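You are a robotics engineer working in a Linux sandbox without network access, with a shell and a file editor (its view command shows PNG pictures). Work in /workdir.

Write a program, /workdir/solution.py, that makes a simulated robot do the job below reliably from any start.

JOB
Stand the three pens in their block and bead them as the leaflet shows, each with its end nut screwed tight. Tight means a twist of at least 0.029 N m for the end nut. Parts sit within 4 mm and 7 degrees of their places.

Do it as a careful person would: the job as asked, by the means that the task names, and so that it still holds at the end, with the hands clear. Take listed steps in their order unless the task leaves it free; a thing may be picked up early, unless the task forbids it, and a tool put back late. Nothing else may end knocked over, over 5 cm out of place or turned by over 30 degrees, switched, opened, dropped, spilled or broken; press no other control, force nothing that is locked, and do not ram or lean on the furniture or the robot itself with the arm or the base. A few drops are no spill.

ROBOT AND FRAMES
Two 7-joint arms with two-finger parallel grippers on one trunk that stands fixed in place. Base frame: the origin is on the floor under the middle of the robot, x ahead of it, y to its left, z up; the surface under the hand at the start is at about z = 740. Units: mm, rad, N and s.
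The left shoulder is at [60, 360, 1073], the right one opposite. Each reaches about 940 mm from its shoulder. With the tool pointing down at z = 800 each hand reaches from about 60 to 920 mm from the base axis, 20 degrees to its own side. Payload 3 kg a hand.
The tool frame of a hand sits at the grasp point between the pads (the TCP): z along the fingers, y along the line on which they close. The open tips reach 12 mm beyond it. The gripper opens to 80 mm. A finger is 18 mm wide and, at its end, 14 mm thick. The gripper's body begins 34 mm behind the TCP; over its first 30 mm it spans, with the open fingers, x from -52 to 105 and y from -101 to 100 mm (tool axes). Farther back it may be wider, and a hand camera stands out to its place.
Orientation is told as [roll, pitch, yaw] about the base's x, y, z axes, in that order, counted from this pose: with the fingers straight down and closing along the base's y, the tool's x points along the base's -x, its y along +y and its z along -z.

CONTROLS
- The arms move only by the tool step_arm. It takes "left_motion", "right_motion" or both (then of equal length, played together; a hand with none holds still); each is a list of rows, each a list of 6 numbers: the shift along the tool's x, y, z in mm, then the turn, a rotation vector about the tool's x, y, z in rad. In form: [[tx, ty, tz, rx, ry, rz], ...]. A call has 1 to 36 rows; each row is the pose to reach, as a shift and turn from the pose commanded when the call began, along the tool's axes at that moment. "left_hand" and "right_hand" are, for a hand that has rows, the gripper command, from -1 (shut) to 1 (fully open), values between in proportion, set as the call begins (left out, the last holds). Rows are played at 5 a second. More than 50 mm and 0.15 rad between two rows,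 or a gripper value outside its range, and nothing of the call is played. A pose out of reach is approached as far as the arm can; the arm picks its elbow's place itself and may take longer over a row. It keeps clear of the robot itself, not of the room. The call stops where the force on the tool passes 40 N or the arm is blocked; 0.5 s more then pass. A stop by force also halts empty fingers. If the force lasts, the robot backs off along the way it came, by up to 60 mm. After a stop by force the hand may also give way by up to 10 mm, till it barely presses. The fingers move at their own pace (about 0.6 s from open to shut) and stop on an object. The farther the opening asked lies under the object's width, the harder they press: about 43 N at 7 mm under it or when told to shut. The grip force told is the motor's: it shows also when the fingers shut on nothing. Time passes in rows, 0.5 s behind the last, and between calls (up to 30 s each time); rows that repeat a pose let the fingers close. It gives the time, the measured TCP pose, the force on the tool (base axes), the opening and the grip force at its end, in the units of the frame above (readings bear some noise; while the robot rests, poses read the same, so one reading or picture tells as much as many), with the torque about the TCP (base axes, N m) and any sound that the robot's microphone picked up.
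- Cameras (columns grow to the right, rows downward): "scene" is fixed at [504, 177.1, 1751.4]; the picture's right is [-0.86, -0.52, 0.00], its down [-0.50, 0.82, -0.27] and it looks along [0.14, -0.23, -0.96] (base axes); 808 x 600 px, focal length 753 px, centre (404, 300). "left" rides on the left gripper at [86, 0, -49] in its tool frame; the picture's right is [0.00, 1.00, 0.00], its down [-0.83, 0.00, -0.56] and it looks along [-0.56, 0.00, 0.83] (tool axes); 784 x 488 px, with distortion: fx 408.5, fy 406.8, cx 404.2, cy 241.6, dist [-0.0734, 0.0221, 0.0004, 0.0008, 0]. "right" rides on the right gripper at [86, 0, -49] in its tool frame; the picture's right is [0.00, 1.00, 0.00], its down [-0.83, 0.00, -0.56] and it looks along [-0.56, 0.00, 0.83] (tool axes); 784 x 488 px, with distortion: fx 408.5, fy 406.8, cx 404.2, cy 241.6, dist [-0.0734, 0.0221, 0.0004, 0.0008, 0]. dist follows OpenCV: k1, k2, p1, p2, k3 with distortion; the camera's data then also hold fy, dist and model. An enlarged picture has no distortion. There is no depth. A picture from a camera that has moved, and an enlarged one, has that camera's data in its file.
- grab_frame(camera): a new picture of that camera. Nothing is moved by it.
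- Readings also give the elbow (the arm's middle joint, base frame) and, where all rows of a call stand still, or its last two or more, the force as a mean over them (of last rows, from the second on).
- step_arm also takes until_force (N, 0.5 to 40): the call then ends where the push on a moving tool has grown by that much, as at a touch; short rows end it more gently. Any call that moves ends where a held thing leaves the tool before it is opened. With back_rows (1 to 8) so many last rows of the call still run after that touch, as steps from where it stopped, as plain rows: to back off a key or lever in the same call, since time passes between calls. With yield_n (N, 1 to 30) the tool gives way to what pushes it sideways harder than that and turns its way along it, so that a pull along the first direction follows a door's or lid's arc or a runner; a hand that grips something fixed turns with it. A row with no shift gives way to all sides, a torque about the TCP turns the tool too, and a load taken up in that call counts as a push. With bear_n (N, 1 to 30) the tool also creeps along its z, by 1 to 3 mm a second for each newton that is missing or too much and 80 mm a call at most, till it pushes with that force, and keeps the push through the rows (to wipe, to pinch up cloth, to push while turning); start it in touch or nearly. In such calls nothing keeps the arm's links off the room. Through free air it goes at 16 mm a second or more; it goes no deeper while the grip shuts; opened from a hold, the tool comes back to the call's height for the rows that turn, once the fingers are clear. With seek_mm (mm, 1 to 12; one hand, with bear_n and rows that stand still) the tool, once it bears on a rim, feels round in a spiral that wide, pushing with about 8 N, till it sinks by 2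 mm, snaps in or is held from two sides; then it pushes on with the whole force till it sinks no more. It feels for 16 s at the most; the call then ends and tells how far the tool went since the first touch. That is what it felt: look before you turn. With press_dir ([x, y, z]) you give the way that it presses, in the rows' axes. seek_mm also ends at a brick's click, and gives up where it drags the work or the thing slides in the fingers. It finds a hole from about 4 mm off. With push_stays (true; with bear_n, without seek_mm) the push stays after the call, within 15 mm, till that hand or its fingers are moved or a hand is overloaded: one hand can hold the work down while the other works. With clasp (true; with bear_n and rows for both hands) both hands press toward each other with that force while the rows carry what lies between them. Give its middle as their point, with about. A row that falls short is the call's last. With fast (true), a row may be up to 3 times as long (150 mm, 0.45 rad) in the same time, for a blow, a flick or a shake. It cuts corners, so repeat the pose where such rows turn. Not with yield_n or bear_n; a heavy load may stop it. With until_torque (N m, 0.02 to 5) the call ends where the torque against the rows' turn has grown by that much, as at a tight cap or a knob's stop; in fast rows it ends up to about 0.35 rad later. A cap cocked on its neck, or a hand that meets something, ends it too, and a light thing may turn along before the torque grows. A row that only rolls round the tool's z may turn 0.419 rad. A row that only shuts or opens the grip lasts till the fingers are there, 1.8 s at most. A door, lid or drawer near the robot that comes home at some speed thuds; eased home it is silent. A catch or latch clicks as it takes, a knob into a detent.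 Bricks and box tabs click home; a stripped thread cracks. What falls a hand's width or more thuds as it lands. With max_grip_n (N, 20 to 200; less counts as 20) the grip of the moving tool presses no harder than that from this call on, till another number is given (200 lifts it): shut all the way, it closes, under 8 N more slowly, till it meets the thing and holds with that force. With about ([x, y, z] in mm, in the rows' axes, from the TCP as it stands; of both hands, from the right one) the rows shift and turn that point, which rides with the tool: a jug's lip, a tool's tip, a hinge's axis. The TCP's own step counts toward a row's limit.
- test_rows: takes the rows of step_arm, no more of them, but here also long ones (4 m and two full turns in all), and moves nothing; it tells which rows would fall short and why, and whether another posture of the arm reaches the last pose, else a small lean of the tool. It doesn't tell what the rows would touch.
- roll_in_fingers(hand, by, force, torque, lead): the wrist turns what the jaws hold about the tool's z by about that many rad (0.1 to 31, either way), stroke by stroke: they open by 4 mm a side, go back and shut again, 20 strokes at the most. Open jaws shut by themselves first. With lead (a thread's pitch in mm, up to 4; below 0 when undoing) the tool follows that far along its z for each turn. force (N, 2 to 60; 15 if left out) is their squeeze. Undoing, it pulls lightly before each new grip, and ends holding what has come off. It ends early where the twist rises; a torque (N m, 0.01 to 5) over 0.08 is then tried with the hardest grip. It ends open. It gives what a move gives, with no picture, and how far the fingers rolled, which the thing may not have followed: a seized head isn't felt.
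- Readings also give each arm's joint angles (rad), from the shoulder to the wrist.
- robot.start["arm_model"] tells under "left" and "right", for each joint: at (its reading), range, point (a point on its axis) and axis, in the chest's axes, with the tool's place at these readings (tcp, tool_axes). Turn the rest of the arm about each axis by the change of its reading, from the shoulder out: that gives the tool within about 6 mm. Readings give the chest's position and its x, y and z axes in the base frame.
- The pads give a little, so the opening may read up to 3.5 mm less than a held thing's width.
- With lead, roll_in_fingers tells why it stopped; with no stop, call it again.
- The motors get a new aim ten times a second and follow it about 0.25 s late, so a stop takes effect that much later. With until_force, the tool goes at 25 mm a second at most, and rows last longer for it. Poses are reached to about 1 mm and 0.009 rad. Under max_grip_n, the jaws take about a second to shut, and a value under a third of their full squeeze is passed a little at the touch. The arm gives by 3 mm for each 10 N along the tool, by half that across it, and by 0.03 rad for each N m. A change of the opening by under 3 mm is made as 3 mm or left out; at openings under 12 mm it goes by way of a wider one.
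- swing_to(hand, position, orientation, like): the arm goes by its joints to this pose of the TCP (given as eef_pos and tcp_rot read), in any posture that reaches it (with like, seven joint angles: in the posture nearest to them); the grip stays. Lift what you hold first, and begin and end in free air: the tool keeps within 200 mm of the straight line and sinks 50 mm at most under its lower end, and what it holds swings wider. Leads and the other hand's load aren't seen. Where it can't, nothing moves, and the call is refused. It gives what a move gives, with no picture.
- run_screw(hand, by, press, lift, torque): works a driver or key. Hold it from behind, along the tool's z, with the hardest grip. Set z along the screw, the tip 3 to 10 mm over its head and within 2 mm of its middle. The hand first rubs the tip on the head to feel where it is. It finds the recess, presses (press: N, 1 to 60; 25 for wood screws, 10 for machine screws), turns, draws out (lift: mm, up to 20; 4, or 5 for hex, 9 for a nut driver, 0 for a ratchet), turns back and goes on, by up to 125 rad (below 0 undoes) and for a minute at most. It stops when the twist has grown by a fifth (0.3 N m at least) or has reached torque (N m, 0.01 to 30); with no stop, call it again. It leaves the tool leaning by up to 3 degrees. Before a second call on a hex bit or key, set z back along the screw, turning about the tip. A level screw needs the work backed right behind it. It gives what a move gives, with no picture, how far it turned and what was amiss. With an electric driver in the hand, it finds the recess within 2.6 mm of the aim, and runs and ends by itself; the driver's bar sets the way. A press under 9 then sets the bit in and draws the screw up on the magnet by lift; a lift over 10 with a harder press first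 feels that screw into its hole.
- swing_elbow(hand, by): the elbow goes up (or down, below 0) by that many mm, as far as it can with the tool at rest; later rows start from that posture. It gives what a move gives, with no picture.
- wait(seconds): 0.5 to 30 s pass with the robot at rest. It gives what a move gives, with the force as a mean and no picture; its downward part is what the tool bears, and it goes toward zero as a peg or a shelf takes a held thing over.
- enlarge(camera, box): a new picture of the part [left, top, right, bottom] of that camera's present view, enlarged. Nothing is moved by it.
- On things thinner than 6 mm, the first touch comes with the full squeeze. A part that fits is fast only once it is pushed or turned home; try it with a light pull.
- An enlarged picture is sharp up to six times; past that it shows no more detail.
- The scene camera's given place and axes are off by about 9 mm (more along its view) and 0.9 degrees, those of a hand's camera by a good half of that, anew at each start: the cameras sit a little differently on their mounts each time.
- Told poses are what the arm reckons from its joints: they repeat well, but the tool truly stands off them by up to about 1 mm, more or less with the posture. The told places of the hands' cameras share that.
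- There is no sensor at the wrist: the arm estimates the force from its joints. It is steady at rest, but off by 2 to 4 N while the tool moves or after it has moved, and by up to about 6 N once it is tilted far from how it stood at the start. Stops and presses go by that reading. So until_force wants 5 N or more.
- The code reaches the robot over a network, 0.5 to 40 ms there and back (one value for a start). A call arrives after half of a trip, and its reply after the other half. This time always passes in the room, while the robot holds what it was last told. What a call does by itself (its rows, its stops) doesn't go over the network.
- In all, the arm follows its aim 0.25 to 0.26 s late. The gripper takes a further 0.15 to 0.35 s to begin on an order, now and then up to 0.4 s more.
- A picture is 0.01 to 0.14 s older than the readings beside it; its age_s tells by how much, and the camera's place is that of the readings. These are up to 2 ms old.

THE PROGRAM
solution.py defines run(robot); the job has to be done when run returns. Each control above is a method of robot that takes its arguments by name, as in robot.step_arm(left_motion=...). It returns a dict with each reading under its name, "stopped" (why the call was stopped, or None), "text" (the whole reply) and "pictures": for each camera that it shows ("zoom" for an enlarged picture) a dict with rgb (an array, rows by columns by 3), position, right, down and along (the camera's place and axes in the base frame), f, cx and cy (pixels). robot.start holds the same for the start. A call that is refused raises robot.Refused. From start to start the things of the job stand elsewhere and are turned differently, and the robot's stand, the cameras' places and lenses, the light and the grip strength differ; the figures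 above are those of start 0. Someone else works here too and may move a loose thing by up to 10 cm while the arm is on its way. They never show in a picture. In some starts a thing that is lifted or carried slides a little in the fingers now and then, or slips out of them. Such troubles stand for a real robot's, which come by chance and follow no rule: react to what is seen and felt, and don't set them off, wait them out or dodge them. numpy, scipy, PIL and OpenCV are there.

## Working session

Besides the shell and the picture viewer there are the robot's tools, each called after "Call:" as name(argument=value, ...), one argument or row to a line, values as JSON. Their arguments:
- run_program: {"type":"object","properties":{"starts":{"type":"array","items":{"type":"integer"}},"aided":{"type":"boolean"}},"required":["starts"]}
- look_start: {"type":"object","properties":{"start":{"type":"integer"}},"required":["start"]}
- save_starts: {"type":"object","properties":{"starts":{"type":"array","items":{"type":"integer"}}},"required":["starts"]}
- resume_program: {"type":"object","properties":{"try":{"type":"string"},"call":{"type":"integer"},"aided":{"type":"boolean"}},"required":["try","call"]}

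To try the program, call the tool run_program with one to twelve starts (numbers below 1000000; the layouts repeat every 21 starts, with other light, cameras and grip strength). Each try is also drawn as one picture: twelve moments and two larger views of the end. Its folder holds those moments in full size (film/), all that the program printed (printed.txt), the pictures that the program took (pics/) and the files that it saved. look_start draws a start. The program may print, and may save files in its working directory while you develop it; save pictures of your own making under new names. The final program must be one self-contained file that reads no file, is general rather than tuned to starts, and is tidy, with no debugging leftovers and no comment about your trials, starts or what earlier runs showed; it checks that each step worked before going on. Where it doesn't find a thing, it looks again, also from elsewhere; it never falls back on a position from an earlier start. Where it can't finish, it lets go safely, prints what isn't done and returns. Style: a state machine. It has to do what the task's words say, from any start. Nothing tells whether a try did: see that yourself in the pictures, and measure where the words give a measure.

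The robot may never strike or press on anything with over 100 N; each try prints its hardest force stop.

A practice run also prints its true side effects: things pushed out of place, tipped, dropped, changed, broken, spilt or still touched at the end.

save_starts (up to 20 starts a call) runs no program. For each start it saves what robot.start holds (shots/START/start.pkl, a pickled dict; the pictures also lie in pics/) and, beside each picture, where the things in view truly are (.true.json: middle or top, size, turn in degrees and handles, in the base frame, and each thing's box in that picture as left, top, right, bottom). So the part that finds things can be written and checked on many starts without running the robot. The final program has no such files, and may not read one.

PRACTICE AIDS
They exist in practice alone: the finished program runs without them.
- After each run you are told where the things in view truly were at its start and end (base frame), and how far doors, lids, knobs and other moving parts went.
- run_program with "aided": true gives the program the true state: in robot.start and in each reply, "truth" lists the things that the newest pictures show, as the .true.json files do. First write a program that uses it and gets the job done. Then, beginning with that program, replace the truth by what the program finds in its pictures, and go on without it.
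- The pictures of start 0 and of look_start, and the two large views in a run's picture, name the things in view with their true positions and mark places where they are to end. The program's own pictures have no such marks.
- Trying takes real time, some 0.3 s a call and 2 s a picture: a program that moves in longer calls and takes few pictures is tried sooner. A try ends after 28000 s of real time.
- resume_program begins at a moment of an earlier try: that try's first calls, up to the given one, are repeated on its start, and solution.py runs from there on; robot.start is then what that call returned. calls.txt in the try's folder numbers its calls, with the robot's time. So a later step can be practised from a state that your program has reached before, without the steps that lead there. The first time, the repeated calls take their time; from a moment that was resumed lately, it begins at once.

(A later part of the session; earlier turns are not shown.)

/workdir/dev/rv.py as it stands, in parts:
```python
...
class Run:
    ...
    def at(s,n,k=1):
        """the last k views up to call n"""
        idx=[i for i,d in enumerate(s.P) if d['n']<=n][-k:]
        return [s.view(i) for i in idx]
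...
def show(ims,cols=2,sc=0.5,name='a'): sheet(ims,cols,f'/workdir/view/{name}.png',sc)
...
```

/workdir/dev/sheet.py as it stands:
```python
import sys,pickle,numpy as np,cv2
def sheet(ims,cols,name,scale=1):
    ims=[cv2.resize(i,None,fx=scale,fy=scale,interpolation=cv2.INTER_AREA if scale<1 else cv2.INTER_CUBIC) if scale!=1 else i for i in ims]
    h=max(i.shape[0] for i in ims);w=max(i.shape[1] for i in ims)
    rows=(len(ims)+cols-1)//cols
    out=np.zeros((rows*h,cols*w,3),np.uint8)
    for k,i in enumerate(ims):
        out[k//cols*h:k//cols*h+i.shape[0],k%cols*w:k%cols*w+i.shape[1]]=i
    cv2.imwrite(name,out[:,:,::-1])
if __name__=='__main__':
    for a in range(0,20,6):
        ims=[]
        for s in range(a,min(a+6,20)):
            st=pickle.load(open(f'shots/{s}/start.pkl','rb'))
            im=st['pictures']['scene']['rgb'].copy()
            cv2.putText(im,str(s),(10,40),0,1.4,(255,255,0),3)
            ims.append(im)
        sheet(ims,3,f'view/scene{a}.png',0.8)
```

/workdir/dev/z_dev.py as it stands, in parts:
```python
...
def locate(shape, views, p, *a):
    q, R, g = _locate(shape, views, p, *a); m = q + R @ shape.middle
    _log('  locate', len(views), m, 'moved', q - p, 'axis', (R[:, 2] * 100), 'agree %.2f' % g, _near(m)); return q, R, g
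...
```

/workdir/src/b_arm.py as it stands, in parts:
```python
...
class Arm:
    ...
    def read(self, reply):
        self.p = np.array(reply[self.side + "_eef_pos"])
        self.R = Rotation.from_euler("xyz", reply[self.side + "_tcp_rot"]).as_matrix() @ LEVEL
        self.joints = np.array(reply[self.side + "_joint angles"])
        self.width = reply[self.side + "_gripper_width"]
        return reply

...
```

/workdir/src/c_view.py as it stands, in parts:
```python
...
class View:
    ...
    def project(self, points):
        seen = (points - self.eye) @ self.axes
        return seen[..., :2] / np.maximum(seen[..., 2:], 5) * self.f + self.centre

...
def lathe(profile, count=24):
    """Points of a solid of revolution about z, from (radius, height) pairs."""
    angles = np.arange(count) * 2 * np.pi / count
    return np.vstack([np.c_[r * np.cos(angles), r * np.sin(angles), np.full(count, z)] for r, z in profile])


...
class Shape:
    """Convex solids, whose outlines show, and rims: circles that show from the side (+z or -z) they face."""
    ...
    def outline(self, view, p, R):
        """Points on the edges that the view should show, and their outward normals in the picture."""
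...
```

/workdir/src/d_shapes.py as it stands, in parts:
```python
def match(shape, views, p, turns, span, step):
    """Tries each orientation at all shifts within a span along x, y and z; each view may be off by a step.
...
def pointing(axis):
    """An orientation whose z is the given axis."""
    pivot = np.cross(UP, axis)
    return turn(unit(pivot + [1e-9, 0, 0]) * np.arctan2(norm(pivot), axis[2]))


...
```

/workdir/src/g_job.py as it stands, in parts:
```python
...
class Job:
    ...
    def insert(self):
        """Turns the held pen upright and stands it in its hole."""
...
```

Call:
run_program(
  starts=[2,11,16,3,14,19],
  aided=true,
)

```text
start 2: the program ran to its end; ended at 1380 s after 1014 calls; force stops 1, the hardest at 40 N; side effects: none; picture: runs/025_start2/film.png
truly, at the start (base frame, mm): pen block middle [740.0, 60.0, 763.0], turned -90.0 degrees; pink pen middle [716.0, 352.0, 759.0], turned -85.0 degrees; white round bead middle [616.0, -182.0, 750.0], turned -64.0 degrees; red diamond bead middle [640.0, -121.0, 750.0], turned -36.0 degrees; yellow round bead middle [842.0, -4.0, 750.0], turned -24.0 degrees; teal pen middle [720.0, 301.0, 759.0], turned -85.0 degrees; blue barrel bead middle [787.0, -376.0, 750.0], turned -138.0 degrees; white diamond bead middle [827.0, -75.0, 750.0], turned 94.0 degrees; green round bead middle [660.0, -35.0, 750.0], turned 77.0 degrees; black pen middle [712.0, 401.0, 759.0], turned -85.0 degrees; orange round bead middle [832.0, -399.0, 750.0], turned 154.0 degrees; purple barrel bead middle [601.0, -21.0, 750.0], turned -171.0 degrees; pink diamond bead middle [706.0, -240.0, 758.0], turned -88.0 degrees; end nut middle [756.0, -238.0, 756.0], turned -88.0 degrees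; end nut middle [754.0, -190.0, 756.0], turned -88.0 degrees; end nut middle [800.0, -270.0, 754.0], turned -89.0 degrees
truly, at the end (base frame, mm): pen block middle [740.0, 60.0, 763.0], turned -90.0 degrees; pink pen middle [716.0, 352.0, 759.0], turned -85.0 degrees; white round bead middle [616.0, -182.0, 750.0], turned -64.0 degrees; red diamond bead middle [640.0, -121.0, 750.0], turned -36.0 degrees; yellow round bead middle [842.0, -4.0, 750.0], turned -24.0 degrees; teal pen middle [720.0, 301.0, 759.0], turned -85.0 degrees; blue barrel bead middle [787.0, -376.0, 750.0], turned -138.0 degrees; white diamond bead middle [827.0, -75.0, 750.0], turned 94.0 degrees; green round bead middle [605.0, -80.0, 750.0], turned 77.0 degrees; black pen middle [712.0, 401.0, 759.0], turned -85.0 degrees; orange round bead middle [832.0, -399.0, 750.0], turned 154.0 degrees; purple barrel bead middle [601.0, -21.0, 750.0], turned -171.0 degrees; pink diamond bead middle [706.0, -240.0, 758.0], turned -88.0 degrees; end nut middle [756.0, -238.0, 756.0], turned -88.0 degrees; end nut middle [754.0, -190.0, 756.0], turned -88.0 degrees; end nut middle [665.0, -352.0, 747.0], turned -112.0 degrees
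Setback in fetch: the steel nut is not where it was
Not found: the steel nut, the steel nut
Not found: the steel nut
Not found: the steel nut, the steel nut
Not found: the white round bead, the red diamond bead, the purple barrel bead, the green round bead, the steel nut
Not found: the steel nut, the steel nut
Not found: the steel nut
Not found: the steel nut, the steel nut
Not found: the white round bead, the red diamond bead, the purple barrel bead, the green round bead, the steel nut
Not done: the pink pen does not stand; the teal pen does not stand; the black pen does not stand

start 11: the program ran to its end; ended at 1775 s after 1323 calls; force stops 0; side effects: none; picture: runs/025_start11/film.png
truly, at the start (base frame, mm): pen block middle [640.0, 16.0, 763.0], turned -112.0 degrees; pink pen middle [831.0, 250.0, 759.0], turned -120.0 degrees; white round bead middle [664.0, -304.0, 750.0], turned -23.0 degrees; red diamond bead middle [746.0, -20.0, 750.0], turned -65.0 degrees; yellow round bead middle [756.0, 83.0, 750.0], turned -108.0 degrees; teal pen middle [805.0, 206.0, 759.0], turned -120.0 degrees; blue barrel bead middle [638.0, -419.0, 750.0], turned 54.0 degrees; white diamond bead middle [859.0, -95.0, 750.0], turned 121.0 degrees; green round bead middle [805.0, -37.0, 750.0], turned -97.0 degrees; black pen middle [856.0, 293.0, 759.0], turned -120.0 degrees; orange round bead middle [616.0, -335.0, 750.0], turned -42.0 degrees; purple barrel bead middle [739.0, -151.0, 758.0], turned 38.0 degrees; pink diamond bead middle [747.0, -270.0, 758.0], turned -96.0 degrees; end nut middle [797.0, -275.0, 756.0], turned -96.0 degrees; end nut middle [802.0, -227.0, 756.0], turned -96.0 degrees; end nut middle [842.0, -328.0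, 756.0], turned -96.0 degrees
truly, at the end (base frame, mm): pen block middle [648.0, 26.0, 763.0], turned -82.0 degrees; pink pen middle [639.0, 95.0, 822.0], turned -93.0 degrees; white round bead middle [638.0, 95.0, 840.0], turned 17.0 degrees; red diamond bead middle [639.0, 94.0, 860.0], turned 169.0 degrees; yellow round bead middle [640.0, 94.0, 880.0], turned 32.0 degrees; teal pen middle [648.0, 26.0, 822.0], turned -79.0 degrees; white diamond bead middle [648.0, 26.0, 860.0], turned -55.0 degrees; green round bead middle [805.0, -37.0, 750.0], turned -97.0 degrees; black pen middle [657.0, -44.0, 822.0], turned -93.0 degrees; orange round bead middle [657.0, -44.0, 840.0], turned -12.0 degrees; purple barrel bead middle [657.0, -44.0, 860.0], turned -19.0 degrees; pink diamond bead middle [747.0, -270.0, 758.0], turned -96.0 degrees; end nut middle [797.0, -275.0, 756.0], turned -96.0 degrees; end nut middle [802.0, -227.0, 756.0], turned -96.0 degrees; end nut middle [842.0, -328.0, 756.0], turned -96.0 degrees
Setback in insert: the pink pen does not go into its hole
Not found: the steel nut, the steel nut, the steel nut
The pink pen stands.
Setback in insert: the teal pen does not go into its hole
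Not found: the steel nut, the steel nut, the steel nut
The teal pen stands.
The black pen stands.
The white round bead is on the pink pen.
The blue barrel bead is on the teal pen.
The orange round bead is on the black pen.
The red diamond bead is on the pink pen.
The white diamond bead is on the teal pen.
The purple barrel bead is on the black pen.
The yellow round bead is on the pink pen.
Setback in fetch: the fingers met something beside the green round bead
Not found: the white round bead, the steel nut, the steel nut, the steel nut
Not found: the block or the board
Not found: the white round bead
Not found: the white round bead, the steel nut, the steel nut, the steel nut
Not found: the white round bead
Not found: the block or the board
Not done: the pink pen lacks its white round bead, steel nut; the teal pen lacks its green round bead, steel nut; the black pen lacks its pink diamond bead, steel nut

start 16: the program ran to its end; ended at 1805 s after 1363 calls; force stops 0; side effects: none; picture: runs/025_start16/film.png
truly, at the start (base frame, mm): pen block middle [655.0, 93.0, 763.0], turned 83.0 degrees; pink pen middle [839.0, 296.0, 759.0], turned -117.0 degrees; white round bead middle [698.0, -264.0, 758.0], turned 58.0 degrees; red diamond bead middle [731.0, 12.0, 750.0], turned -133.0 degrees; yellow round bead middle [795.0, 29.0, 750.0], turned 72.0 degrees; teal pen middle [816.0, 251.0, 759.0], turned -117.0 degrees; blue barrel bead middle [812.0, -328.0, 750.0], turned 35.0 degrees; white diamond bead middle [691.0, -72.0, 750.0], turned 26.0 degrees; green round bead middle [642.0, -104.0, 750.0], turned -50.0 degrees; black pen middle [861.0, 341.0, 759.0], turned -117.0 degrees; orange round bead middle [871.0, -278.0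, 750.0], turned -44.0 degrees; purple barrel bead middle [743.0, 71.0, 750.0], turned -170.0 degrees; pink diamond bead middle [602.0, -223.0, 750.0], turned -168.0 degrees; end nut middle [730.0, -219.0, 756.0], turned -90.0 degrees; end nut middle [730.0, -171.0, 756.0], turned -90.0 degrees; end nut middle [780.0, -267.0, 756.0], turned -90.0 degrees
truly, at the end (base frame, mm): pen block middle [613.0, 50.0, 763.0], turned 98.0 degrees; pink pen middle [622.0, -21.0, 822.0], turned -93.0 degrees; white round bead middle [621.0, -22.0, 840.0], turned 1.0 degrees; red diamond bead middle [621.0, -23.0, 860.0], turned 0.0 degrees; yellow round bead middle [795.0, 30.0, 750.0], turned 72.0 degrees; teal pen middle [614.0, 50.0, 822.0], turned -94.0 degrees; blue barrel bead middle [614.0, 50.0, 840.0], turned 106.0 degrees; white diamond bead middle [613.0, 50.0, 860.0], turned -57.0 degrees; green round bead middle [604.0, -98.0, 750.0], turned -80.0 degrees; black pen middle [603.0, 119.0, 822.0], turned -93.0 degrees; orange round bead middle [602.0, 119.0, 840.0], turned -47.0 degrees; purple barrel bead middle [601.0, 119.0, 860.0], turned -49.0 degrees; pink diamond bead middle [602.0, -223.0, 750.0], turned -168.0 degrees; end nut middle [730.0, -219.0, 756.0], turned -90.0 degrees; end nut middle [730.0, -171.0, 756.0], turned -90.0 degrees; end nut middle [780.0, -267.0, 756.0], turned -90.0 degrees
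Setback in insert: the pink pen does not go into its hole
Not found: the steel nut, the steel nut, the steel nut
The pink pen stands.
Setback in insert: the teal pen does not go into its hole
Not found: the steel nut, the steel nut, the steel nut
Setback in insert: the teal pen does not go into its hole
Not found: the steel nut, the steel nut, the steel nut
Not found: the block or the board
The teal pen stands.
The black pen stands.
Setback in fetch: the white round bead is not where it was
Not found: the steel nut, the steel nut, the steel nut
The white round bead is on the pink pen.
The blue barrel bead is on the teal pen.
The orange round bead is on the black pen.
The red diamond bead is on the pink pen.
The white diamond bead is on the teal pen.
The purple barrel bead is on the black pen.
Setback in fetch: the left arm did not get to [792.  30. 800.]: it fell short
Not done: the pink pen lacks its yellow round bead, steel nut; the teal pen lacks its green round bead, steel nut; the black pen lacks its pink diamond bead, steel nut

start 3: the program ran to its end; ended at 808 s after 536 calls; force stops 0; side effects: none; picture: runs/025_start3/film.png
truly, at the start (base frame, mm): pen block middle [747.0, 192.0, 763.0], turned 1.0 degrees; pink pen middle [848.0, 367.0, 759.0], turned -105.0 degrees; white round bead middle [600.0, -300.0, 750.0], turned 164.0 degrees; red diamond bead middle [849.0, 96.0, 750.0], turned 42.0 degrees; yellow round bead middle [789.0, 118.0, 750.0], turned -93.0 degrees; teal pen middle [835.0, 317.0, 759.0], turned -105.0 degrees; blue barrel bead middle [747.0, -288.0, 750.0], turned -35.0 degrees; white diamond bead middle [719.0, 82.0, 750.0], turned 144.0 degrees; green round bead middle [663.0, 34.0, 750.0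], turned 23.0 degrees; black pen middle [861.0, 415.0, 759.0], turned -105.0 degrees; orange round bead middle [811.0, -273.0, 750.0], turned -52.0 degrees; purple barrel bead middle [835.0, 263.0, 750.0], turned 16.0 degrees; pink diamond bead middle [689.0, -148.0, 758.0], turned -85.0 degrees; end nut middle [739.0, -144.0, 756.0], turned -85.0 degrees; end nut middle [735.0, -96.0, 756.0], turned -85.0 degrees; end nut middle [762.0, -249.0, 746.0], turned -82.0 degrees
truly, at the end (base frame, mm): pen block middle [600.0, -105.0, 763.0], turned 90.0 degrees; pink pen middle [600.0, -174.0, 822.0], turned -96.0 degrees; white round bead middle [600.0, -300.0, 750.0], turned 164.0 degrees; red diamond bead middle [849.0, 96.0, 750.0], turned 42.0 degrees; yellow round bead middle [789.0, 118.0, 750.0], turned -93.0 degrees; teal pen middle [612.0, -100.0, 838.0], turned -101.0 degrees; blue barrel bead middle [747.0, -288.0, 750.0], turned -35.0 degrees; white diamond bead middle [719.0, 82.0, 750.0], turned 144.0 degrees; green round bead middle [663.0, 34.0, 750.0], turned 23.0 degrees; black pen middle [861.0, 416.0, 759.0], turned -105.0 degrees; orange round bead middle [811.0, -273.0, 750.0], turned -52.0 degrees; purple barrel bead middle [835.0, 263.0, 750.0], turned 16.0 degrees; pink diamond bead middle [689.0, -148.0, 758.0], turned -85.0 degrees; end nut middle [739.0, -144.0, 756.0], turned -85.0 degrees; end nut middle [735.0, -96.0, 756.0], turned -85.0 degrees; end nut middle [708.0, -258.0, 748.0], turned -131.0 degrees
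The pink pen stands.
Setback in insert: the teal pen does not stand in its hole
Not found: the teal pen
Not found: the teal pen
Not found: the teal pen
Setback in find_pens: the block is not where it was
Setback in find_pens: the block is not where it was
Setback in find_pens: the block is not where it was
Setback in find_pens: the block is not where it was
Not done: the pink pen lacks its white round bead, red diamond bead, yellow round bead, steel nut; the teal pen does not stand; the black pen does not stand

start 14: the program ran to its end; ended at 764 s after 515 calls; force stops 0; side effects: none; picture: runs/025_start14/film.png
truly, at the start (base frame, mm): pen block middle [741.0, 1.0, 763.0], turned 3.0 degrees; pink pen middle [811.0, 259.0, 759.0], turned -66.0 degrees; white round bead middle [715.0, -366.0, 750.0], turned -31.0 degrees; red diamond bead middle [687.0, -68.0, 750.0], turned 140.0 degrees; yellow round bead middle [637.0, -101.0, 750.0], turned 151.0 degrees; teal pen middle [832.0, 212.0, 759.0], turned -66.0 degrees; blue barrel bead middle [793.0, -286.0, 749.0], turned -174.0 degrees; white diamond bead middle [689.0, -132.0, 750.0], turned 170.0 degrees; green round bead middle [808.0, 80.0, 750.0], turned -87.0 degrees; black pen middle [791.0, 304.0, 759.0], turned -66.0 degrees; orange round bead middle [795.0, -336.0, 750.0], turned -57.0 degrees; purple barrel bead middle [737.0, -149.0, 758.0], turned -108.0 degrees; pink diamond bead middle [762.0, -198.0, 758.0], turned -82.0 degrees; end nut middle [811.0, -191.0, 756.0], turned -82.0 degrees; end nut middle [805.0, -143.0, 756.0], turned -82.0 degrees; end nut middle [867.0, -232.0, 756.0], turned -82.0 degrees
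truly, at the end (base frame, mm): pen block middle [659.0, 49.0, 763.0], turned -82.0 degrees; pink pen middle [649.0, 118.0, 822.0], turned -93.0 degrees; white round bead middle [715.0, -366.0, 750.0], turned -31.0 degrees; red diamond bead middle [687.0, -68.0, 750.0], turned 140.0 degrees; yellow round bead middle [637.0, -101.0, 750.0], turned 151.0 degrees; teal pen middle [671.0, 47.0, 838.0], turned -71.0 degrees; blue barrel bead middle [706.0, -278.0, 750.0], turned -125.0 degrees; white diamond bead middle [689.0, -132.0, 750.0], turned 170.0 degrees; green round bead middle [808.0, 80.0, 750.0], turned -87.0 degrees; black pen middle [792.0, 302.0, 759.0], turned -66.0 degrees; orange round bead middle [795.0, -336.0, 750.0], turned -57.0 degrees; purple barrel bead middle [737.0, -149.0, 758.0], turned -108.0 degrees; pink diamond bead middle [762.0, -198.0, 758.0], turned -82.0 degrees; end nut middle [811.0, -191.0, 756.0], turned -82.0 degrees; end nut middle [805.0, -143.0, 756.0], turned -82.0 degrees; end nut middle [867.0, -232.0, 756.0], turned -82.0 degrees
The pink pen stands.
Setback in insert: the teal pen does not stand in its hole
Not found: the teal pen
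Not found: the teal pen
Not found: the teal pen
Not found: the block or the board
Not found: the teal pen
Not found: the teal pen
Not found: the teal pen
Not found: the block or the board
Not done: the pink pen lacks its white round bead, red diamond bead, yellow round bead, steel nut; the teal pen does not stand; the black pen does not stand

start 19: the program ran to its end; ended at 1758 s after 1236 calls; force stops 0; side effects: none; picture: runs/025_start19/film.png
truly, at the start (base frame, mm): pen block middle [719.0, 156.0, 763.0], turned -163.0 degrees; pink pen middle [759.0, 332.0, 759.0], turned -99.0 degrees; white round bead middle [604.0, -259.0, 750.0], turned 109.0 degrees; red diamond bead middle [784.0, 58.0, 750.0], turned -130.0 degrees; yellow round bead middle [784.0, -148.0, 758.0], turned 3.0 degrees; teal pen middle [751.0, 281.0, 759.0], turned -99.0 degrees; blue barrel bead middle [839.0, -321.0, 750.0], turned 147.0 degrees; white diamond bead middle [641.0, 20.0, 750.0], turned 61.0 degrees; green round bead middle [714.0, -5.0, 750.0], turned 78.0 degrees; black pen middle [767.0, 381.0, 759.0], turned -99.0 degrees; orange round bead middle [878.0, -152.0, 750.0], turned 134.0 degrees; purple barrel bead middle [765.0, -55.0, 750.0], turned 6.0 degrees; pink diamond bead middle [582.0, -195.0, 750.0], turned 148.0 degrees; end nut middle [730.0, -219.0, 756.0], turned -90.0 degrees; end nut middle [730.0, -171.0, 756.0], turned -90.0 degrees; end nut middle [780.0, -267.0, 756.0], turned -90.0 degrees
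truly, at the end (base frame, mm): pen block middle [612.0, 27.0, 763.0], turned -81.0 degrees; pink pen middle [603.0, 96.0, 822.0], turned -94.0 degrees; white round bead middle [603.0, 96.0, 840.0], turned 166.0 degrees; red diamond bead middle [604.0, 96.0, 860.0], turned -161.0 degrees; yellow round bead middle [604.0, 96.0, 880.0], turned -40.0 degrees; teal pen middle [613.0, 26.0, 822.0], turned -92.0 degrees; blue barrel bead middle [613.0, 25.0, 840.0], turned 180.0 degrees; white diamond bead middle [613.0, 25.0, 860.0], turned -137.0 degrees; green round bead middle [614.0, 25.0, 880.0], turned -54.0 degrees; black pen middle [624.0, -43.0, 822.0], turned -93.0 degrees; orange round bead middle [624.0, -43.0, 840.0], turned -62.0 degrees; purple barrel bead middle [624.0, -43.0, 860.0], turned -98.0 degrees; pink diamond bead middle [625.0, -44.0, 880.0], turned 147.0 degrees; end nut middle [605.0, 96.0, 898.0], turned -91.0 degrees; end nut middle [626.0, -44.0, 898.0], turned -70.0 degrees; end nut middle [614.0, 24.0, 898.0], turned -53.0 degrees
The pink pen stands.
The teal pen stands.
The black pen stands.
The white round bead is on the pink pen.
The blue barrel bead is on the teal pen.
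The orange round bead is on the black pen.
The red diamond bead is on the pink pen.
The white diamond bead is on the teal pen.
The purple barrel bead is on the black pen.
The yellow round bead is on the pink pen.
The green round bead is on the teal pen.
The pink diamond bead is on the black pen.
The steel nut is on the pink pen.
The steel nut is on the teal pen.
The steel nut is on the black pen.
The nut on the black pen is tight.
The nut on the teal pen is tight.
The nut on the pink pen is tight.
Not found: the green round bead, the pink diamond bead
Not found: the white round bead, the orange round bead, the green round bead, the pink diamond bead
Not found: the orange round bead, the green round bead, the pink diamond bead
Not found: the block or the board
Not found: the orange round bead, the white diamond bead, the pink diamond bead
Not found: the white round bead, the orange round bead, the green round bead, the pink diamond bead
Not found: the orange round bead, the green round bead, the pink diamond bead
Not found: the block or the board
Not done: the teal pen lacks its green round bead; the black pen lacks its orange round bead, pink diamond bead
```

```bash
cd /workdir && for s in 11 16 3 14; do echo == $s; grep -n -A9 "\] insert" runs/025_start$s/dev_log.txt | cut -c1-190 | head -24; done
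```

```text
== 11
61:[233 326s] insert pink pen left [817.3 258.  761.6] [-30.1  -5.7] off [-56.6  -0.   10.6]
62-[240 337s]   fit 2 [647.7  26.  740.2] moved [-0.4 -0.1 -1. ] az -81.8 share 0.87 
63-[240 337s]   locate 2 [647.7  26.  763.4] moved [-0.4 -0.1 -1. ] axis [ -0.   0. 100.] agree 0.94 | pen block err [-0.3 -0.   0.4] tilt 0
64-[241 337s]   locate 1 [583.9  41.9 877.1] moved [ 4.4  0.4 -3.4] axis [-6.3 -1.  99.8] agree 0.72 | pink pen err [ 1.9 -0.1 -2.9] tilt 0
65-[248 344s]   STOP step_arm stopped in row 4 (left hand): until_force [633.   94.9 844.5]
66-[249 345s] SETBACK the pink pen does not go into its hole
67-[249 345s] recover 
68-[256 358s]   STOP step_arm stopped in row 6 (left hand): until_force [816.8 258.3 761.6]
69-[262 369s] survey 
70-[277 385s] find_fixtures 
--
123:[430 611s] insert pink pen left [817.3 258.1 762.7] [-29.9  -6. ] off [-49.3  -0.2  14.1]
124-[437 623s]   fit 2 [647.7  26.  740.2] moved [-0.3 -0.  -0.6] az -81.8 share 0.88 
125-[437 623s]   locate 2 [647.7  26.  763.4] moved [-0.3 -0.  -0.6] axis [ -0.  -0. 100.] agree 0.93 | pen block err [-0.3  0.   0.4] tilt 0
126-[438 623s]   locate 1 [578.4  40.7 873.4] moved [-4.9 -1.2 -7.9] axis [ -0.6  -0.2 100. ] agree 0.77 | pink pen err [-0.6 -0.3  0.4] tilt 0
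127-[448 634s]   locate 2 [639.6  95.  841.7] moved [-1.7  0.3  0.1] axis [ 4.  -0.7 99.9] agree 0.76 | pink pen err [ 0.6  0.  19.7] tilt 2
128-[448 634s] choose 
129-[448 634s] fetch teal pen left [791.4 213.8 763.1] [-30.5 -11.6] off [-56.5   0.   14.3]
130-[454 647s]   locate 1 [805.7 205.8 760.9] moved [ 1.2 -0.2 -0. ] axis [ 86.2 -50.7   0.8] agree 0.74 | teal pen err [ 0.7 -0.2  1.9] tilt 90
131-[458 651s]   locate 1 [804.6 206.5 759.4] moved [-1.4  0.2  0.7] axis [ 86.2 -50.7  -2.2] agree 0.83 | teal pen err [-0.4  0.5  0.4] tilt 90
132-[460 653s]   locate 1 [805.1 206.3 805.2] moved [ 0.5 -0.3  0.8] axis [ 86.1 -50.7  -3.5] agree 0.71 | teal pen err [0.1 0.3 0.2] tilt 90
133:[460 653s] insert teal pen left [792.9 213.7 762.9] [-30.8 -11.4] off [-56.4  -0.   13.1]
134-[467 663s]   fit 2 [647.3  25.9 739.6] moved [-0.4 -0.1 -0.5] az -81.8 share 0.82 
135-[467 663s]   locate 2 [647.3  25.9 762.8] moved [-0.4 -0.1 -0.5] axis [ -0.   0. 100.] agree 0.86 | pen block err [-0.7 -0.1 -0.2] tilt 0
== 16
62:[226 312s] insert pink pen left [826.2 303.3 761.8] [-26.5  -6.1] off [-58.2  -0.    4.2]
63-[233 324s]   fit 2 [611.2  48.9 740.7] moved [ 1.1 -1.2 -0.6] az 98.0 share 0.96 
64-[233 324s]   locate 2 [611.2  48.9 763.9] moved [-1.9 -1.2 -0.6] axis [ -0.   0. 100.] agree 0.96 | pen block err [-0.8 -1.1  0.9] tilt 0
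65-[234 324s]   locate 1 [568.7 -72.3 884.1] moved [-9.7 -0.7  4.1] axis [11.4  0.5 99.4] agree 0.66 | pink pen err [-4.3 -2.3  4.1] tilt 0
66-[241 331s]   STOP step_arm stopped in row 3 (left hand): until_force [627.  -20.2 845.6]
67-[242 332s] SETBACK the pink pen does not go into its hole
68-[242 332s] recover 
69-[255 357s] survey 
70-[270 372s] find_fixtures 
71-[270 372s]   cpu 9
--
134:[464 652s] insert pink pen left [826.5 303.1 763.3] [-26.5  -5.9] off [-57.9  -0.1   4.4]
135-[471 663s]   fit 2 [611.   48.8 740.8] moved [ 1.  -1.2 -0.7] az 98.0 share 0.91 
136-[471 663s]   locate 2 [611.   48.8 764. ] moved [-2.  -1.2 -0.7] axis [ -0.  -0. 100.] agree 0.95 | pen block err [-1.  -1.2  1. ] tilt 0
137-[472 663s]   locate 1 [572.5 -72.8 881.9] moved [0.3 0.  0.7] axis [  0.4  -0.7 100. ] agree 0.72 | pink pen err [-2.5 -1.8  1.9] tilt 0
138-[485 676s]   locate 2 [621.  -20.8 843. ] moved [ 0.3 -0.2  0.6] axis [  0.   -0.1 100. ] agree 0.80 | pink pen err [-1.  -1.8 21. ] tilt 0
139-[485 676s] choose 
140-[485 676s] fetch teal pen left [802.5 260.1 763.1] [-26.6 -12. ] off [-56.6   0.   12.9]
141-[491 689s]   locate 1 [818.  252.4 762.3] moved [ 1.7 -0.8  0. ] axis [ 89.4 -44.8  -0.1] agree 0.80 | teal pen err [ 1.  -0.6  3.3] tilt 90
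142-[496 694s]   locate 1 [818.2 252.2 761.4] moved [ 0.1 -0.3 -0.4] axis [ 89.4 -44.8  -0.7] agree 0.85 | teal pen err [ 1.2 -0.8  2.4] tilt 90
143-[498 695s]   locate 1 [818.3 252.  806.9] moved [-0.1  0.   3. ] axis [ 89.3 -44.7  -4.4] agree 0.75 | teal pen err [ 0.3 -1.   2.9] tilt 90
144:[498 695s] insert teal pen left [804.3 259.5 763.2] [-26.5 -12. ] off [-57.3   0.   10. ]
145-[505 706s]   fit 2 [612.3  48.9 740.8] moved [ 1.3  0.1 -0. ] az 98.4 share 0.85 
146-[505 706s]   locate 2 [612.3  48.9 764. ] moved [ 1.3  0.1 -0. ] axis [ -0.  -0. 100.] agree 0.84 | pen block err [-0.7 -1.1  1. ] tilt 0
== 3
77:[274 395s] insert pink pen left [834.7 370.1 763. ] [-15.   -5.6] off [-57.9   0.    8. ]
78-[281 406s]   fit 2 [ 599.6 -104.9  741.1] moved [-0.9 -0.7  1.8] az 90.0 share 0.83 
79-[281 406s]   locate 2 [ 599.6 -104.9  764.3] moved [-0.9 -0.7  1.8] axis [ -0.  -0. 100.] agree 0.88 | pen block err [-0.4  0.1  1.3] tilt 0
80-[282 406s]   locate 1 [ 539.6 -219.   879.9] moved [ 0.1 -0.  -0.4] axis [ -0.5   0.2 100. ] agree 0.66 | pink pen err [-1.4 -0.   1.9] tilt 0
81-[295 419s]   locate 2 [ 599.6 -174.7  842.8] moved [-0.1  0.2  0.2] axis [  0.1  -0.  100. ] agree 0.81 | pink pen err [-0.4 -0.7 20.8] tilt 0
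82-[295 419s] choose 
83-[295 419s] fetch teal pen left [820.  321.3 762.4] [-14.8  -6.1] off [-57.5  -0.    8.7]
84-[301 431s]   locate 1 [836.1 318.2 759.8] moved [1.3 0.9 0. ] axis [ 96.7 -25.6  -0.1] agree 0.87 | teal pen err [0.1 0.2 0.8] tilt 90
85-[308 438s]   locate 1 [837.4 318.  760.9] moved [ 1.2 -0.2  0.3] axis [ 96.7 -25.6   0.9] agree 0.87 | teal pen err [ 1.4 -1.   0.9] tilt 90
86-[310 440s]   locate 1 [838.1 317.5 806.4] moved [ 0.7 -0.3  0.1] axis [ 96.7 -25.6   1.4] agree 0.85 | teal pen err [ 2.1 -0.5  1.4] tilt 90
87:[310 440s] insert teal pen left [821.2 322.3 762.4] [-14.7  -6. ] off [-57.4   0.    8.5]
88-[317 450s]   fit 2 [ 599.9 -104.9  741.2] moved [ 0.3 -0.   0.2] az 90.1 share 0.83 
89-[317 450s]   locate 2 [ 599.9 -104.9  764.4] moved [ 0.3 -0.   0.2] axis [ -0.   0. 100.] agree 0.79 | pen block err [-0.1  0.1  1.4] tilt 0
90-[318 450s]   locate 1 [ 538.2 -150.6  882.2] moved [ 0.1 -0.2  0.2] axis [ -1.3  -0.1 100. ] agree 0.80 | teal pen err [-1.8 -0.6  2.2] tilt 0
91-[331 464s]   locate 2 [ 602.3 -103.3  841.2] moved [-2.6 -0.9 -1.4] axis [ 5.4  2.6 99.8] agree 0.38 | teal pen err [-9.7 -3.3  3.2] tilt 13
92-[331 464s] SETBACK the teal pen does not stand in its hole
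93-[331 464s] recover 
94-[338 475s] survey 
95-[354 494s] find_fixtures 
96-[354 494s]   cpu 8
== 14
69:[239 337s] insert pink pen left [798.6 252.9 762.5] [ 24.4 -12. ] off [-56.8   0.   14.9]
70-[246 347s]   fit 2 [659.   49.1 740.2] moved [-0.9  0.1  0.6] az -82.0 share 0.80 
71-[246 347s]   locate 2 [659.   49.1 763.4] moved [-0.9  0.1  0.6] axis [  0.   0. 100.] agree 0.92 | pen block err [-0.   0.1  0.4] tilt 0
72-[247 347s]   locate 1 [597.8  65.5 881.3] moved [ 2.1  0.  -0. ] axis [-4.6 -0.3 99.9] agree 0.79 | pink pen err [-0.2  0.5  1.3] tilt 0
73-[258 358s]   locate 2 [649.1 118.4 842.3] moved [-0.5 -0.2  0.5] axis [  0.4   0.2 100. ] agree 0.82 | pink pen err [-0.9  0.4 20.3] tilt 0
74-[258 358s] choose 
75-[258 358s] fetch teal pen left [818.1 205.6 762.4] [24.2 -5.8] off [-57.5  -0.    8.8]
76-[264 370s]   locate 1 [833.2 212.2 759.6] moved [ 1.   0.3 -0. ] axis [91.2 40.9  0.3] agree 0.83 | teal pen err [1.2 0.2 0.6] tilt 90
77-[271 377s]   locate 1 [834.1 212.6 760.3] moved [0.8 0.6 0.7] axis [91.2 40.9  0.3] agree 0.86 | teal pen err [1.1 0.6 1.3] tilt 90
78-[273 378s]   locate 1 [834.2 213.2 805.1] moved [-0.1 -0.  -1. ] axis [91.2 40.9  1.6] agree 0.68 | teal pen err [1.2 1.2 1.1] tilt 90
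79:[273 378s] insert teal pen left [818.8 205.4 762.5] [24.1 -5.8] off [-56.9  -0.    9.9]
80-[280 388s]   fit 2 [658.6  49.3 740.1] moved [-0.4  0.2 -0.1] az -81.9 share 0.93 
81-[280 388s]   locate 2 [658.6  49.3 763.3] moved [-0.4  0.2 -0.1] axis [  0.   0. 100.] agree 0.85 | pen block err [-0.4  0.3  0.3] tilt 0
82-[281 388s]   locate 1 [605.   -3.8 880.4] moved [ 2.4  0.1 -0.6] axis [-3.9 -0.  99.9] agree 0.72 | teal pen err [0.  0.2 1.4] tilt 0
83-[288 396s]   STOP step_arm stopped in row 6 (left hand): until_force [653.8  48.7 828.9]
84-[294 401s]   locate 2 [663.4  48.5 839.5] moved [-1.8 -0.6 -1.8] axis [ 7.  -0.1 99.8] agree 0.43 | teal pen err [-7.6  1.5  1.5] tilt 13
85-[294 401s] SETBACK the teal pen does not stand in its hole
86-[294 401s] recover 
87-[301 413s] survey 
88-[317 429s] find_fixtures 
```

```bash
cd /workdir && cat dev/rv.py | head -50; sed -n '318,332p' runs/025_start3/calls.txt | cut -c1-220
```

```text
# views of a run
import sys,pickle,glob,os,numpy as np,cv2
sys.path.insert(0,'/workdir/dev')
from sheet import sheet
for f in sorted(glob.glob('/workdir/src/[a-y]_*.py')): exec(compile(open(f).read(),f,'exec'))
np.set_printoptions(precision=2, suppress=True, linewidth=170)
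class FA: pass
class Run:
    def __init__(s,name):
        s.d=glob.glob('/workdir/runs/'+name+'*')[0] if not os.path.isdir('/workdir/runs/'+name) else '/workdir/runs/'+name
        s.P=pickle.load(open(s.d+'/pics.pkl','rb'))
        s.files=sorted(glob.glob(s.d+'/pics/*_zoom.png'),key=lambda f:int(os.path.basename(f).split('_')[0]))
    def view(s,i):
        d=s.P[i]; v=View.__new__(View); a=FA(); a.mount=d['mount'].copy(); a.gains=d['gains']; a.side=d['side']
        v.arm=a; v.rgb=cv2.imread(s.files[i])[:,:,::-1].copy(); v.told_f=d['f']; v.centre=d['centre']; v.size=np.array(v.rgb.shape[1::-1])
        v.told=d['told']; v.p=d['p']; v.R=d['R']; v.opening=d['opening']; v.images={}; v.fields={}; v.n=d['n']; v.i=i
        return v
    def at(s,n,k=1):
        """the last k views up to call n"""
        idx=[i for i,d in enumerate(s.P) if d['n']<=n][-k:]
        return [s.view(i) for i in idx]
def draw(v,shape,p,R,im=None,col=(0,255,0)):
    im=v.rgb.copy() if im is None else im
    X,n=shape.outline(v,p,R)
    for u in v.project(X): cv2.circle(im,(int(round(u[0]*8)),int(round(u[1]*8))),8,col,-1,cv2.LINE_AA,3)
    return im
def show(ims,cols=2,sc=0.5,name='a'): sheet(ims,cols,f'/workdir/view/{name}.png',sc)
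if __name__=='__main__':
    r=Run(sys.argv[1]); ims=[]
    for a in sys.argv[4:]:
        n,k=(a.split(':')+['1'])[:2]
        for v in r.at(int(n),int(k)):
            im=v.rgb.copy(); cv2.putText(im,str(v.n),(5,25),0,0.9,(255,255,0),2); ims.append(im)
    show(ims,int(sys.argv[2]),float(sys.argv[3]))
318 450.9 s enlarge
319 452.0 s step_arm
320 452.9 s step_arm
321 453.8 s step_arm
322 454.7 s step_arm
323 455.7 s step_arm
324 456.6 s step_arm
325 458.4 s step_arm
326 459.7 s step_arm
327 461.1 s step_arm
328 462.2 s step_arm
329 462.2 s enlarge
330 463.6 s step_arm
331 463.6 s enlarge
332 466.0 s step_arm
```

```bash
cd /workdir && python3 dev/rv.py 025_start3 3 0.55 317:2 318 331:2 && ls runs/025_start3/pics | tail -3; ls runs/025_start3/pics | wc -l
```

```text
581_zoom.png
583_zoom.json
583_zoom.png
308
```

View /workdir/view/a.png

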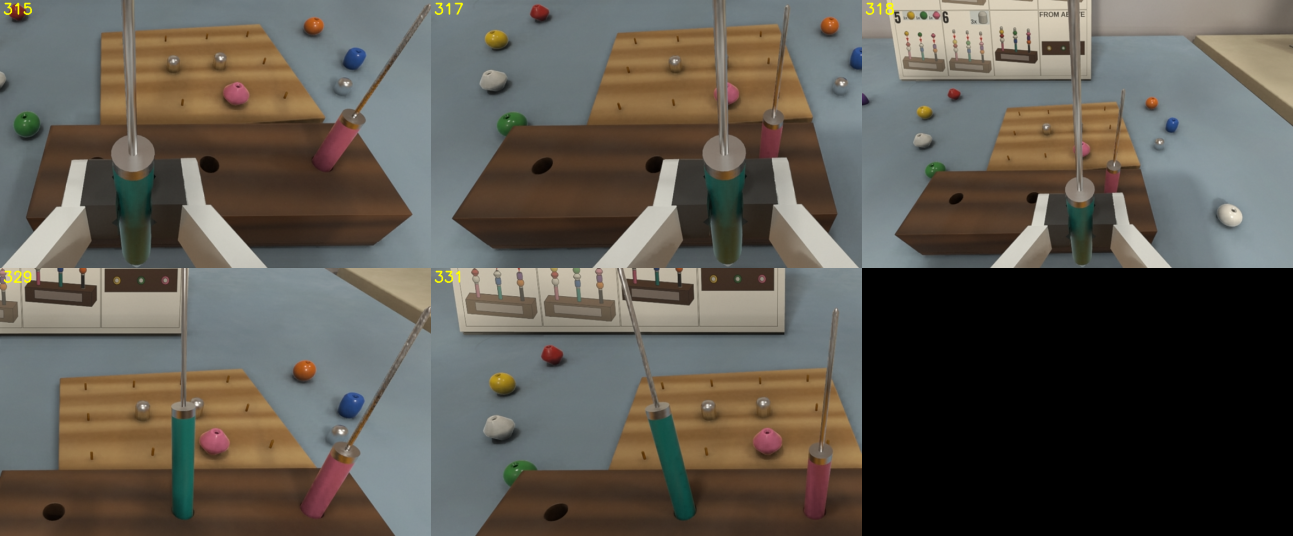

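```bash
cd /workdir && cat > dev/t6.py <<'EOF'
import sys; sys.path.insert(0,'dev')
from rv import *
ims=[]
for name,ns in (('025_start11',(231,233,241)),('025_start16',(224,226,234))):
    r=Run(name)
    for n in ns:
        v=r.at(n)[0]; print(v.n, v.f)
        im=v.rgb[0:488,250:560].copy(); ims.append(im)
show(ims,6,0.85)
EOF
python3 dev/t6.py
```

```text
231 376.9774679979398
233 376.9774679979398
241 376.9774679979398
224 377.9334480652193
226 377.9334480652193
234 377.9334480652193
```

View /workdir/view/a.png

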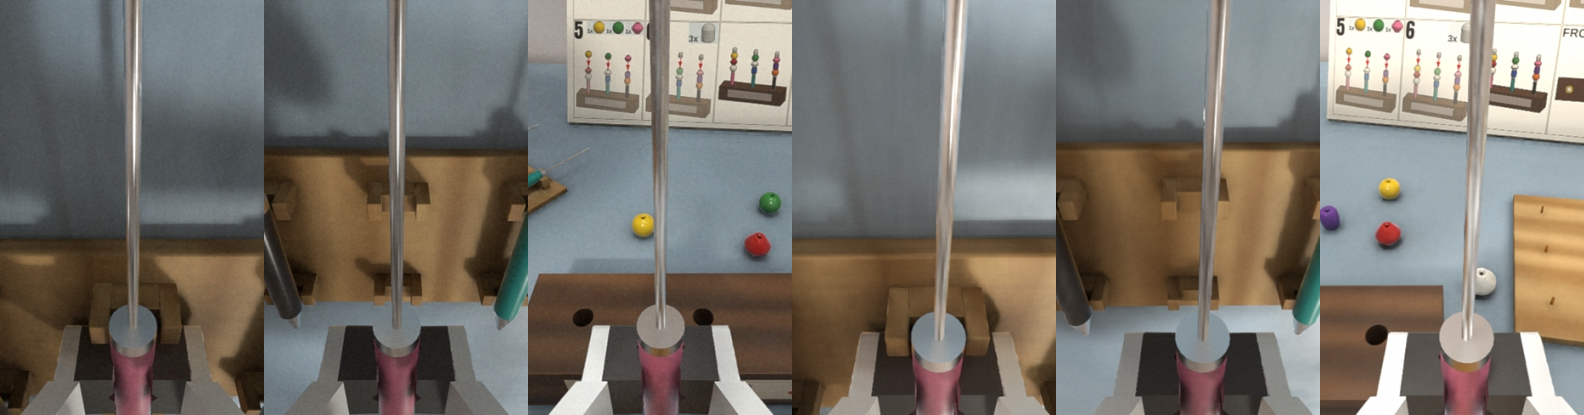

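```bash
cd /workdir && cat > dev/t6.py <<'EOF'
import sys,re; sys.path.insert(0,'dev')
from rv import *
ims=[]
def collar(L): return Shape([lathe([(5.5,82-L),(5.5,82)],48),lathe([(1,82),(1,110)],12)],[(lathe([(5.5,82)],48),1)],0.5)
for name in ('025_start11','025_start16','025_start3','025_start14','025_start19'):
    r=Run(name); log=open(r.d+'/dev_log.txt').read().split('\n')
    for i,l in enumerate(log):
        m=re.match(r'\[(\d+) .*\] insert (\w+) pen left \[.*\] \[(.*)\] off \[(.*)\]',l)
        if not m: continue
        n=int(m[1]); tilt=float(m[3].split()[1]); off=np.array(m[4].split(),float)
        ax=np.array([np.cos(np.radians(tilt)),0,np.sin(np.radians(tilt))]); A=pointing(ax)
        vs=r.at(n,2)+r.at(n+9,1); out=[]
        p0=off.copy()
        for v in vs:
            sh=collar(4)
            p,R,g=locate(sh,[v],v.p+v.R@p0,[v.R@A],np.array([6,6,7.]),np.r_[2.3,2.3,2.6,0.15*np.abs(v.R[:,1])])
            o=(p-v.p)@v.R; a=v.R.T@R[:,2]
            out.append('%s %4.1f %.2f'%((o+82*a)[[0,2]].round(1),np.degrees(np.arcsin(a[2])),g))
        print(name[-2:],n,m[2],tilt,(off+82*ax)[[0,2]].round(1),'|',' | '.join(out))
        if len(ims)<4:
            c=v.project(p+82*R[:,2]).astype(int); im=cv2.resize(v.rgb,None,fx=4,fy=4,interpolation=cv2.INTER_CUBIC)
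            for u in v.project(sh.outline(v,p,R)[0]): cv2.circle(im,(int(u[0]*4+2),int(u[1]*4+2)),1,(0,255,0),-1)
            ims.append(im[4*c[1]-200:4*c[1]+250,4*c[0]-180:4*c[0]+180])
show(ims,4,1)
EOF
python3 dev/t6.py
```

```text
11 233 pink -5.7 [25.   2.5] | [24.  -0.7] -5.1 0.75 | [24.3 -0.8] -6.7 0.52 | [23.3 -0.2] -6.6 0.72
11 430 pink -6.0 [32.3  5.5] | [24.   0.3] -4.5 0.76 | [26.1 -0.9] -7.4 0.52 | [24.   1.8] -9.5 0.40
11 460 teal -11.4 [24.  -3.1] | [23.4 -1.4] -10.6 0.77 | [21.9 -0.5] -11.6 0.70 | [23.1 -1.2] -11.2 0.75
11 644 teal -11.8 [24.7 -5.9] | [22.8 -0.6] -11.5 0.76 | [22.3 -0.4] -12.1 0.68 | [28.8 -5.5] -11.0 0.53
11 680 black 0.3 [23.5  2.7] | [23.6  2. ]  0.5 0.78 | [23.1  2.3] -0.4 0.72 | [23.9  1.8]  0.5 0.67
16 226 pink -6.1 [23.3 -4.5] | [23.1 -1.8] -6.2 0.77 | [19.8  2. ] -6.8 0.44 | [29.1 -6.8] -5.5 0.45
16 464 pink -5.9 [23.7 -4. ] | [22.6  0.3] -7.0 0.78 | [22.9  0.1] -6.9 0.67 | [22.9  0.1] -6.3 0.70
16 498 teal -12.0 [22.9 -7. ] | [26.8 -5.7] -12.9 0.60 | [25.8 -5.1] -13.2 0.56 | [23.4 -2.9] -12.8 0.75
16 719 teal -12.3 [23.3 -7.1] | [28.4 -6.6] -11.1 0.57 | [28.  -6.4] -12.0 0.50 | [22.7 -2.2] -13.7 0.79
16 938 teal -11.7 [23.9 -4.4] | [24.9 -3.7] -11.5 0.78 | [24.4 -3.5] -11.4 0.73 | [28.2 -6.5] -12.3 0.58
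16 974 black 0.9 [26.9 -4.6] | [24.6  0.8]  1.4 0.80 | [24.4  0.9]  0.5 0.77 | [29.5 -4.6]  2.0 0.36
t3 274 pink -5.6 [23.7 -0. ] | [24.7 -0.8] -5.6 0.76 | [24.6 -0.7] -5.8 0.72 | [23.9 -0.1] -6.9 0.67
t3 310 teal -6.0 [24.2 -0.1] | [23.3  0.4] -8.7 0.77 | [25.5 -1.6] -6.5 0.72 | [25.  -1.1] -6.2 0.73
14 239 pink -12.0 [23.4 -2.1] | [24.5 -2.9] -12.2 0.74 | [23.9 -2.6] -12.0 0.66 | [24.2 -2.7] -13.7 0.79
14 273 teal -5.8 [24.7  1.6] | [20.2  3.9] -5.1 0.56 | [18.7  5.4] -6.6 0.39 | [25.1 -0.2] -6.4 0.72
19 272 pink -11.8 [23.8 -1.3] | [24.7 -2.3] -10.8 0.68 | [24.  -1.8] -12.5 0.59 | [23.4 -1.2] -12.5 0.74
19 307 teal -11.8 [24.6 -1. ] | [24.6 -1.6] -11.2 0.72 | [24.2 -1.3] -11.8 0.62 | [24.5 -1.5] -11.6 0.73
19 342 black -11.0 [24.7  1.1] | [25.7 -1.9] -10.1 0.77 | [19.9  3.9] -10.1 0.39 | [25.6 -1.8] -11.5 0.69
```

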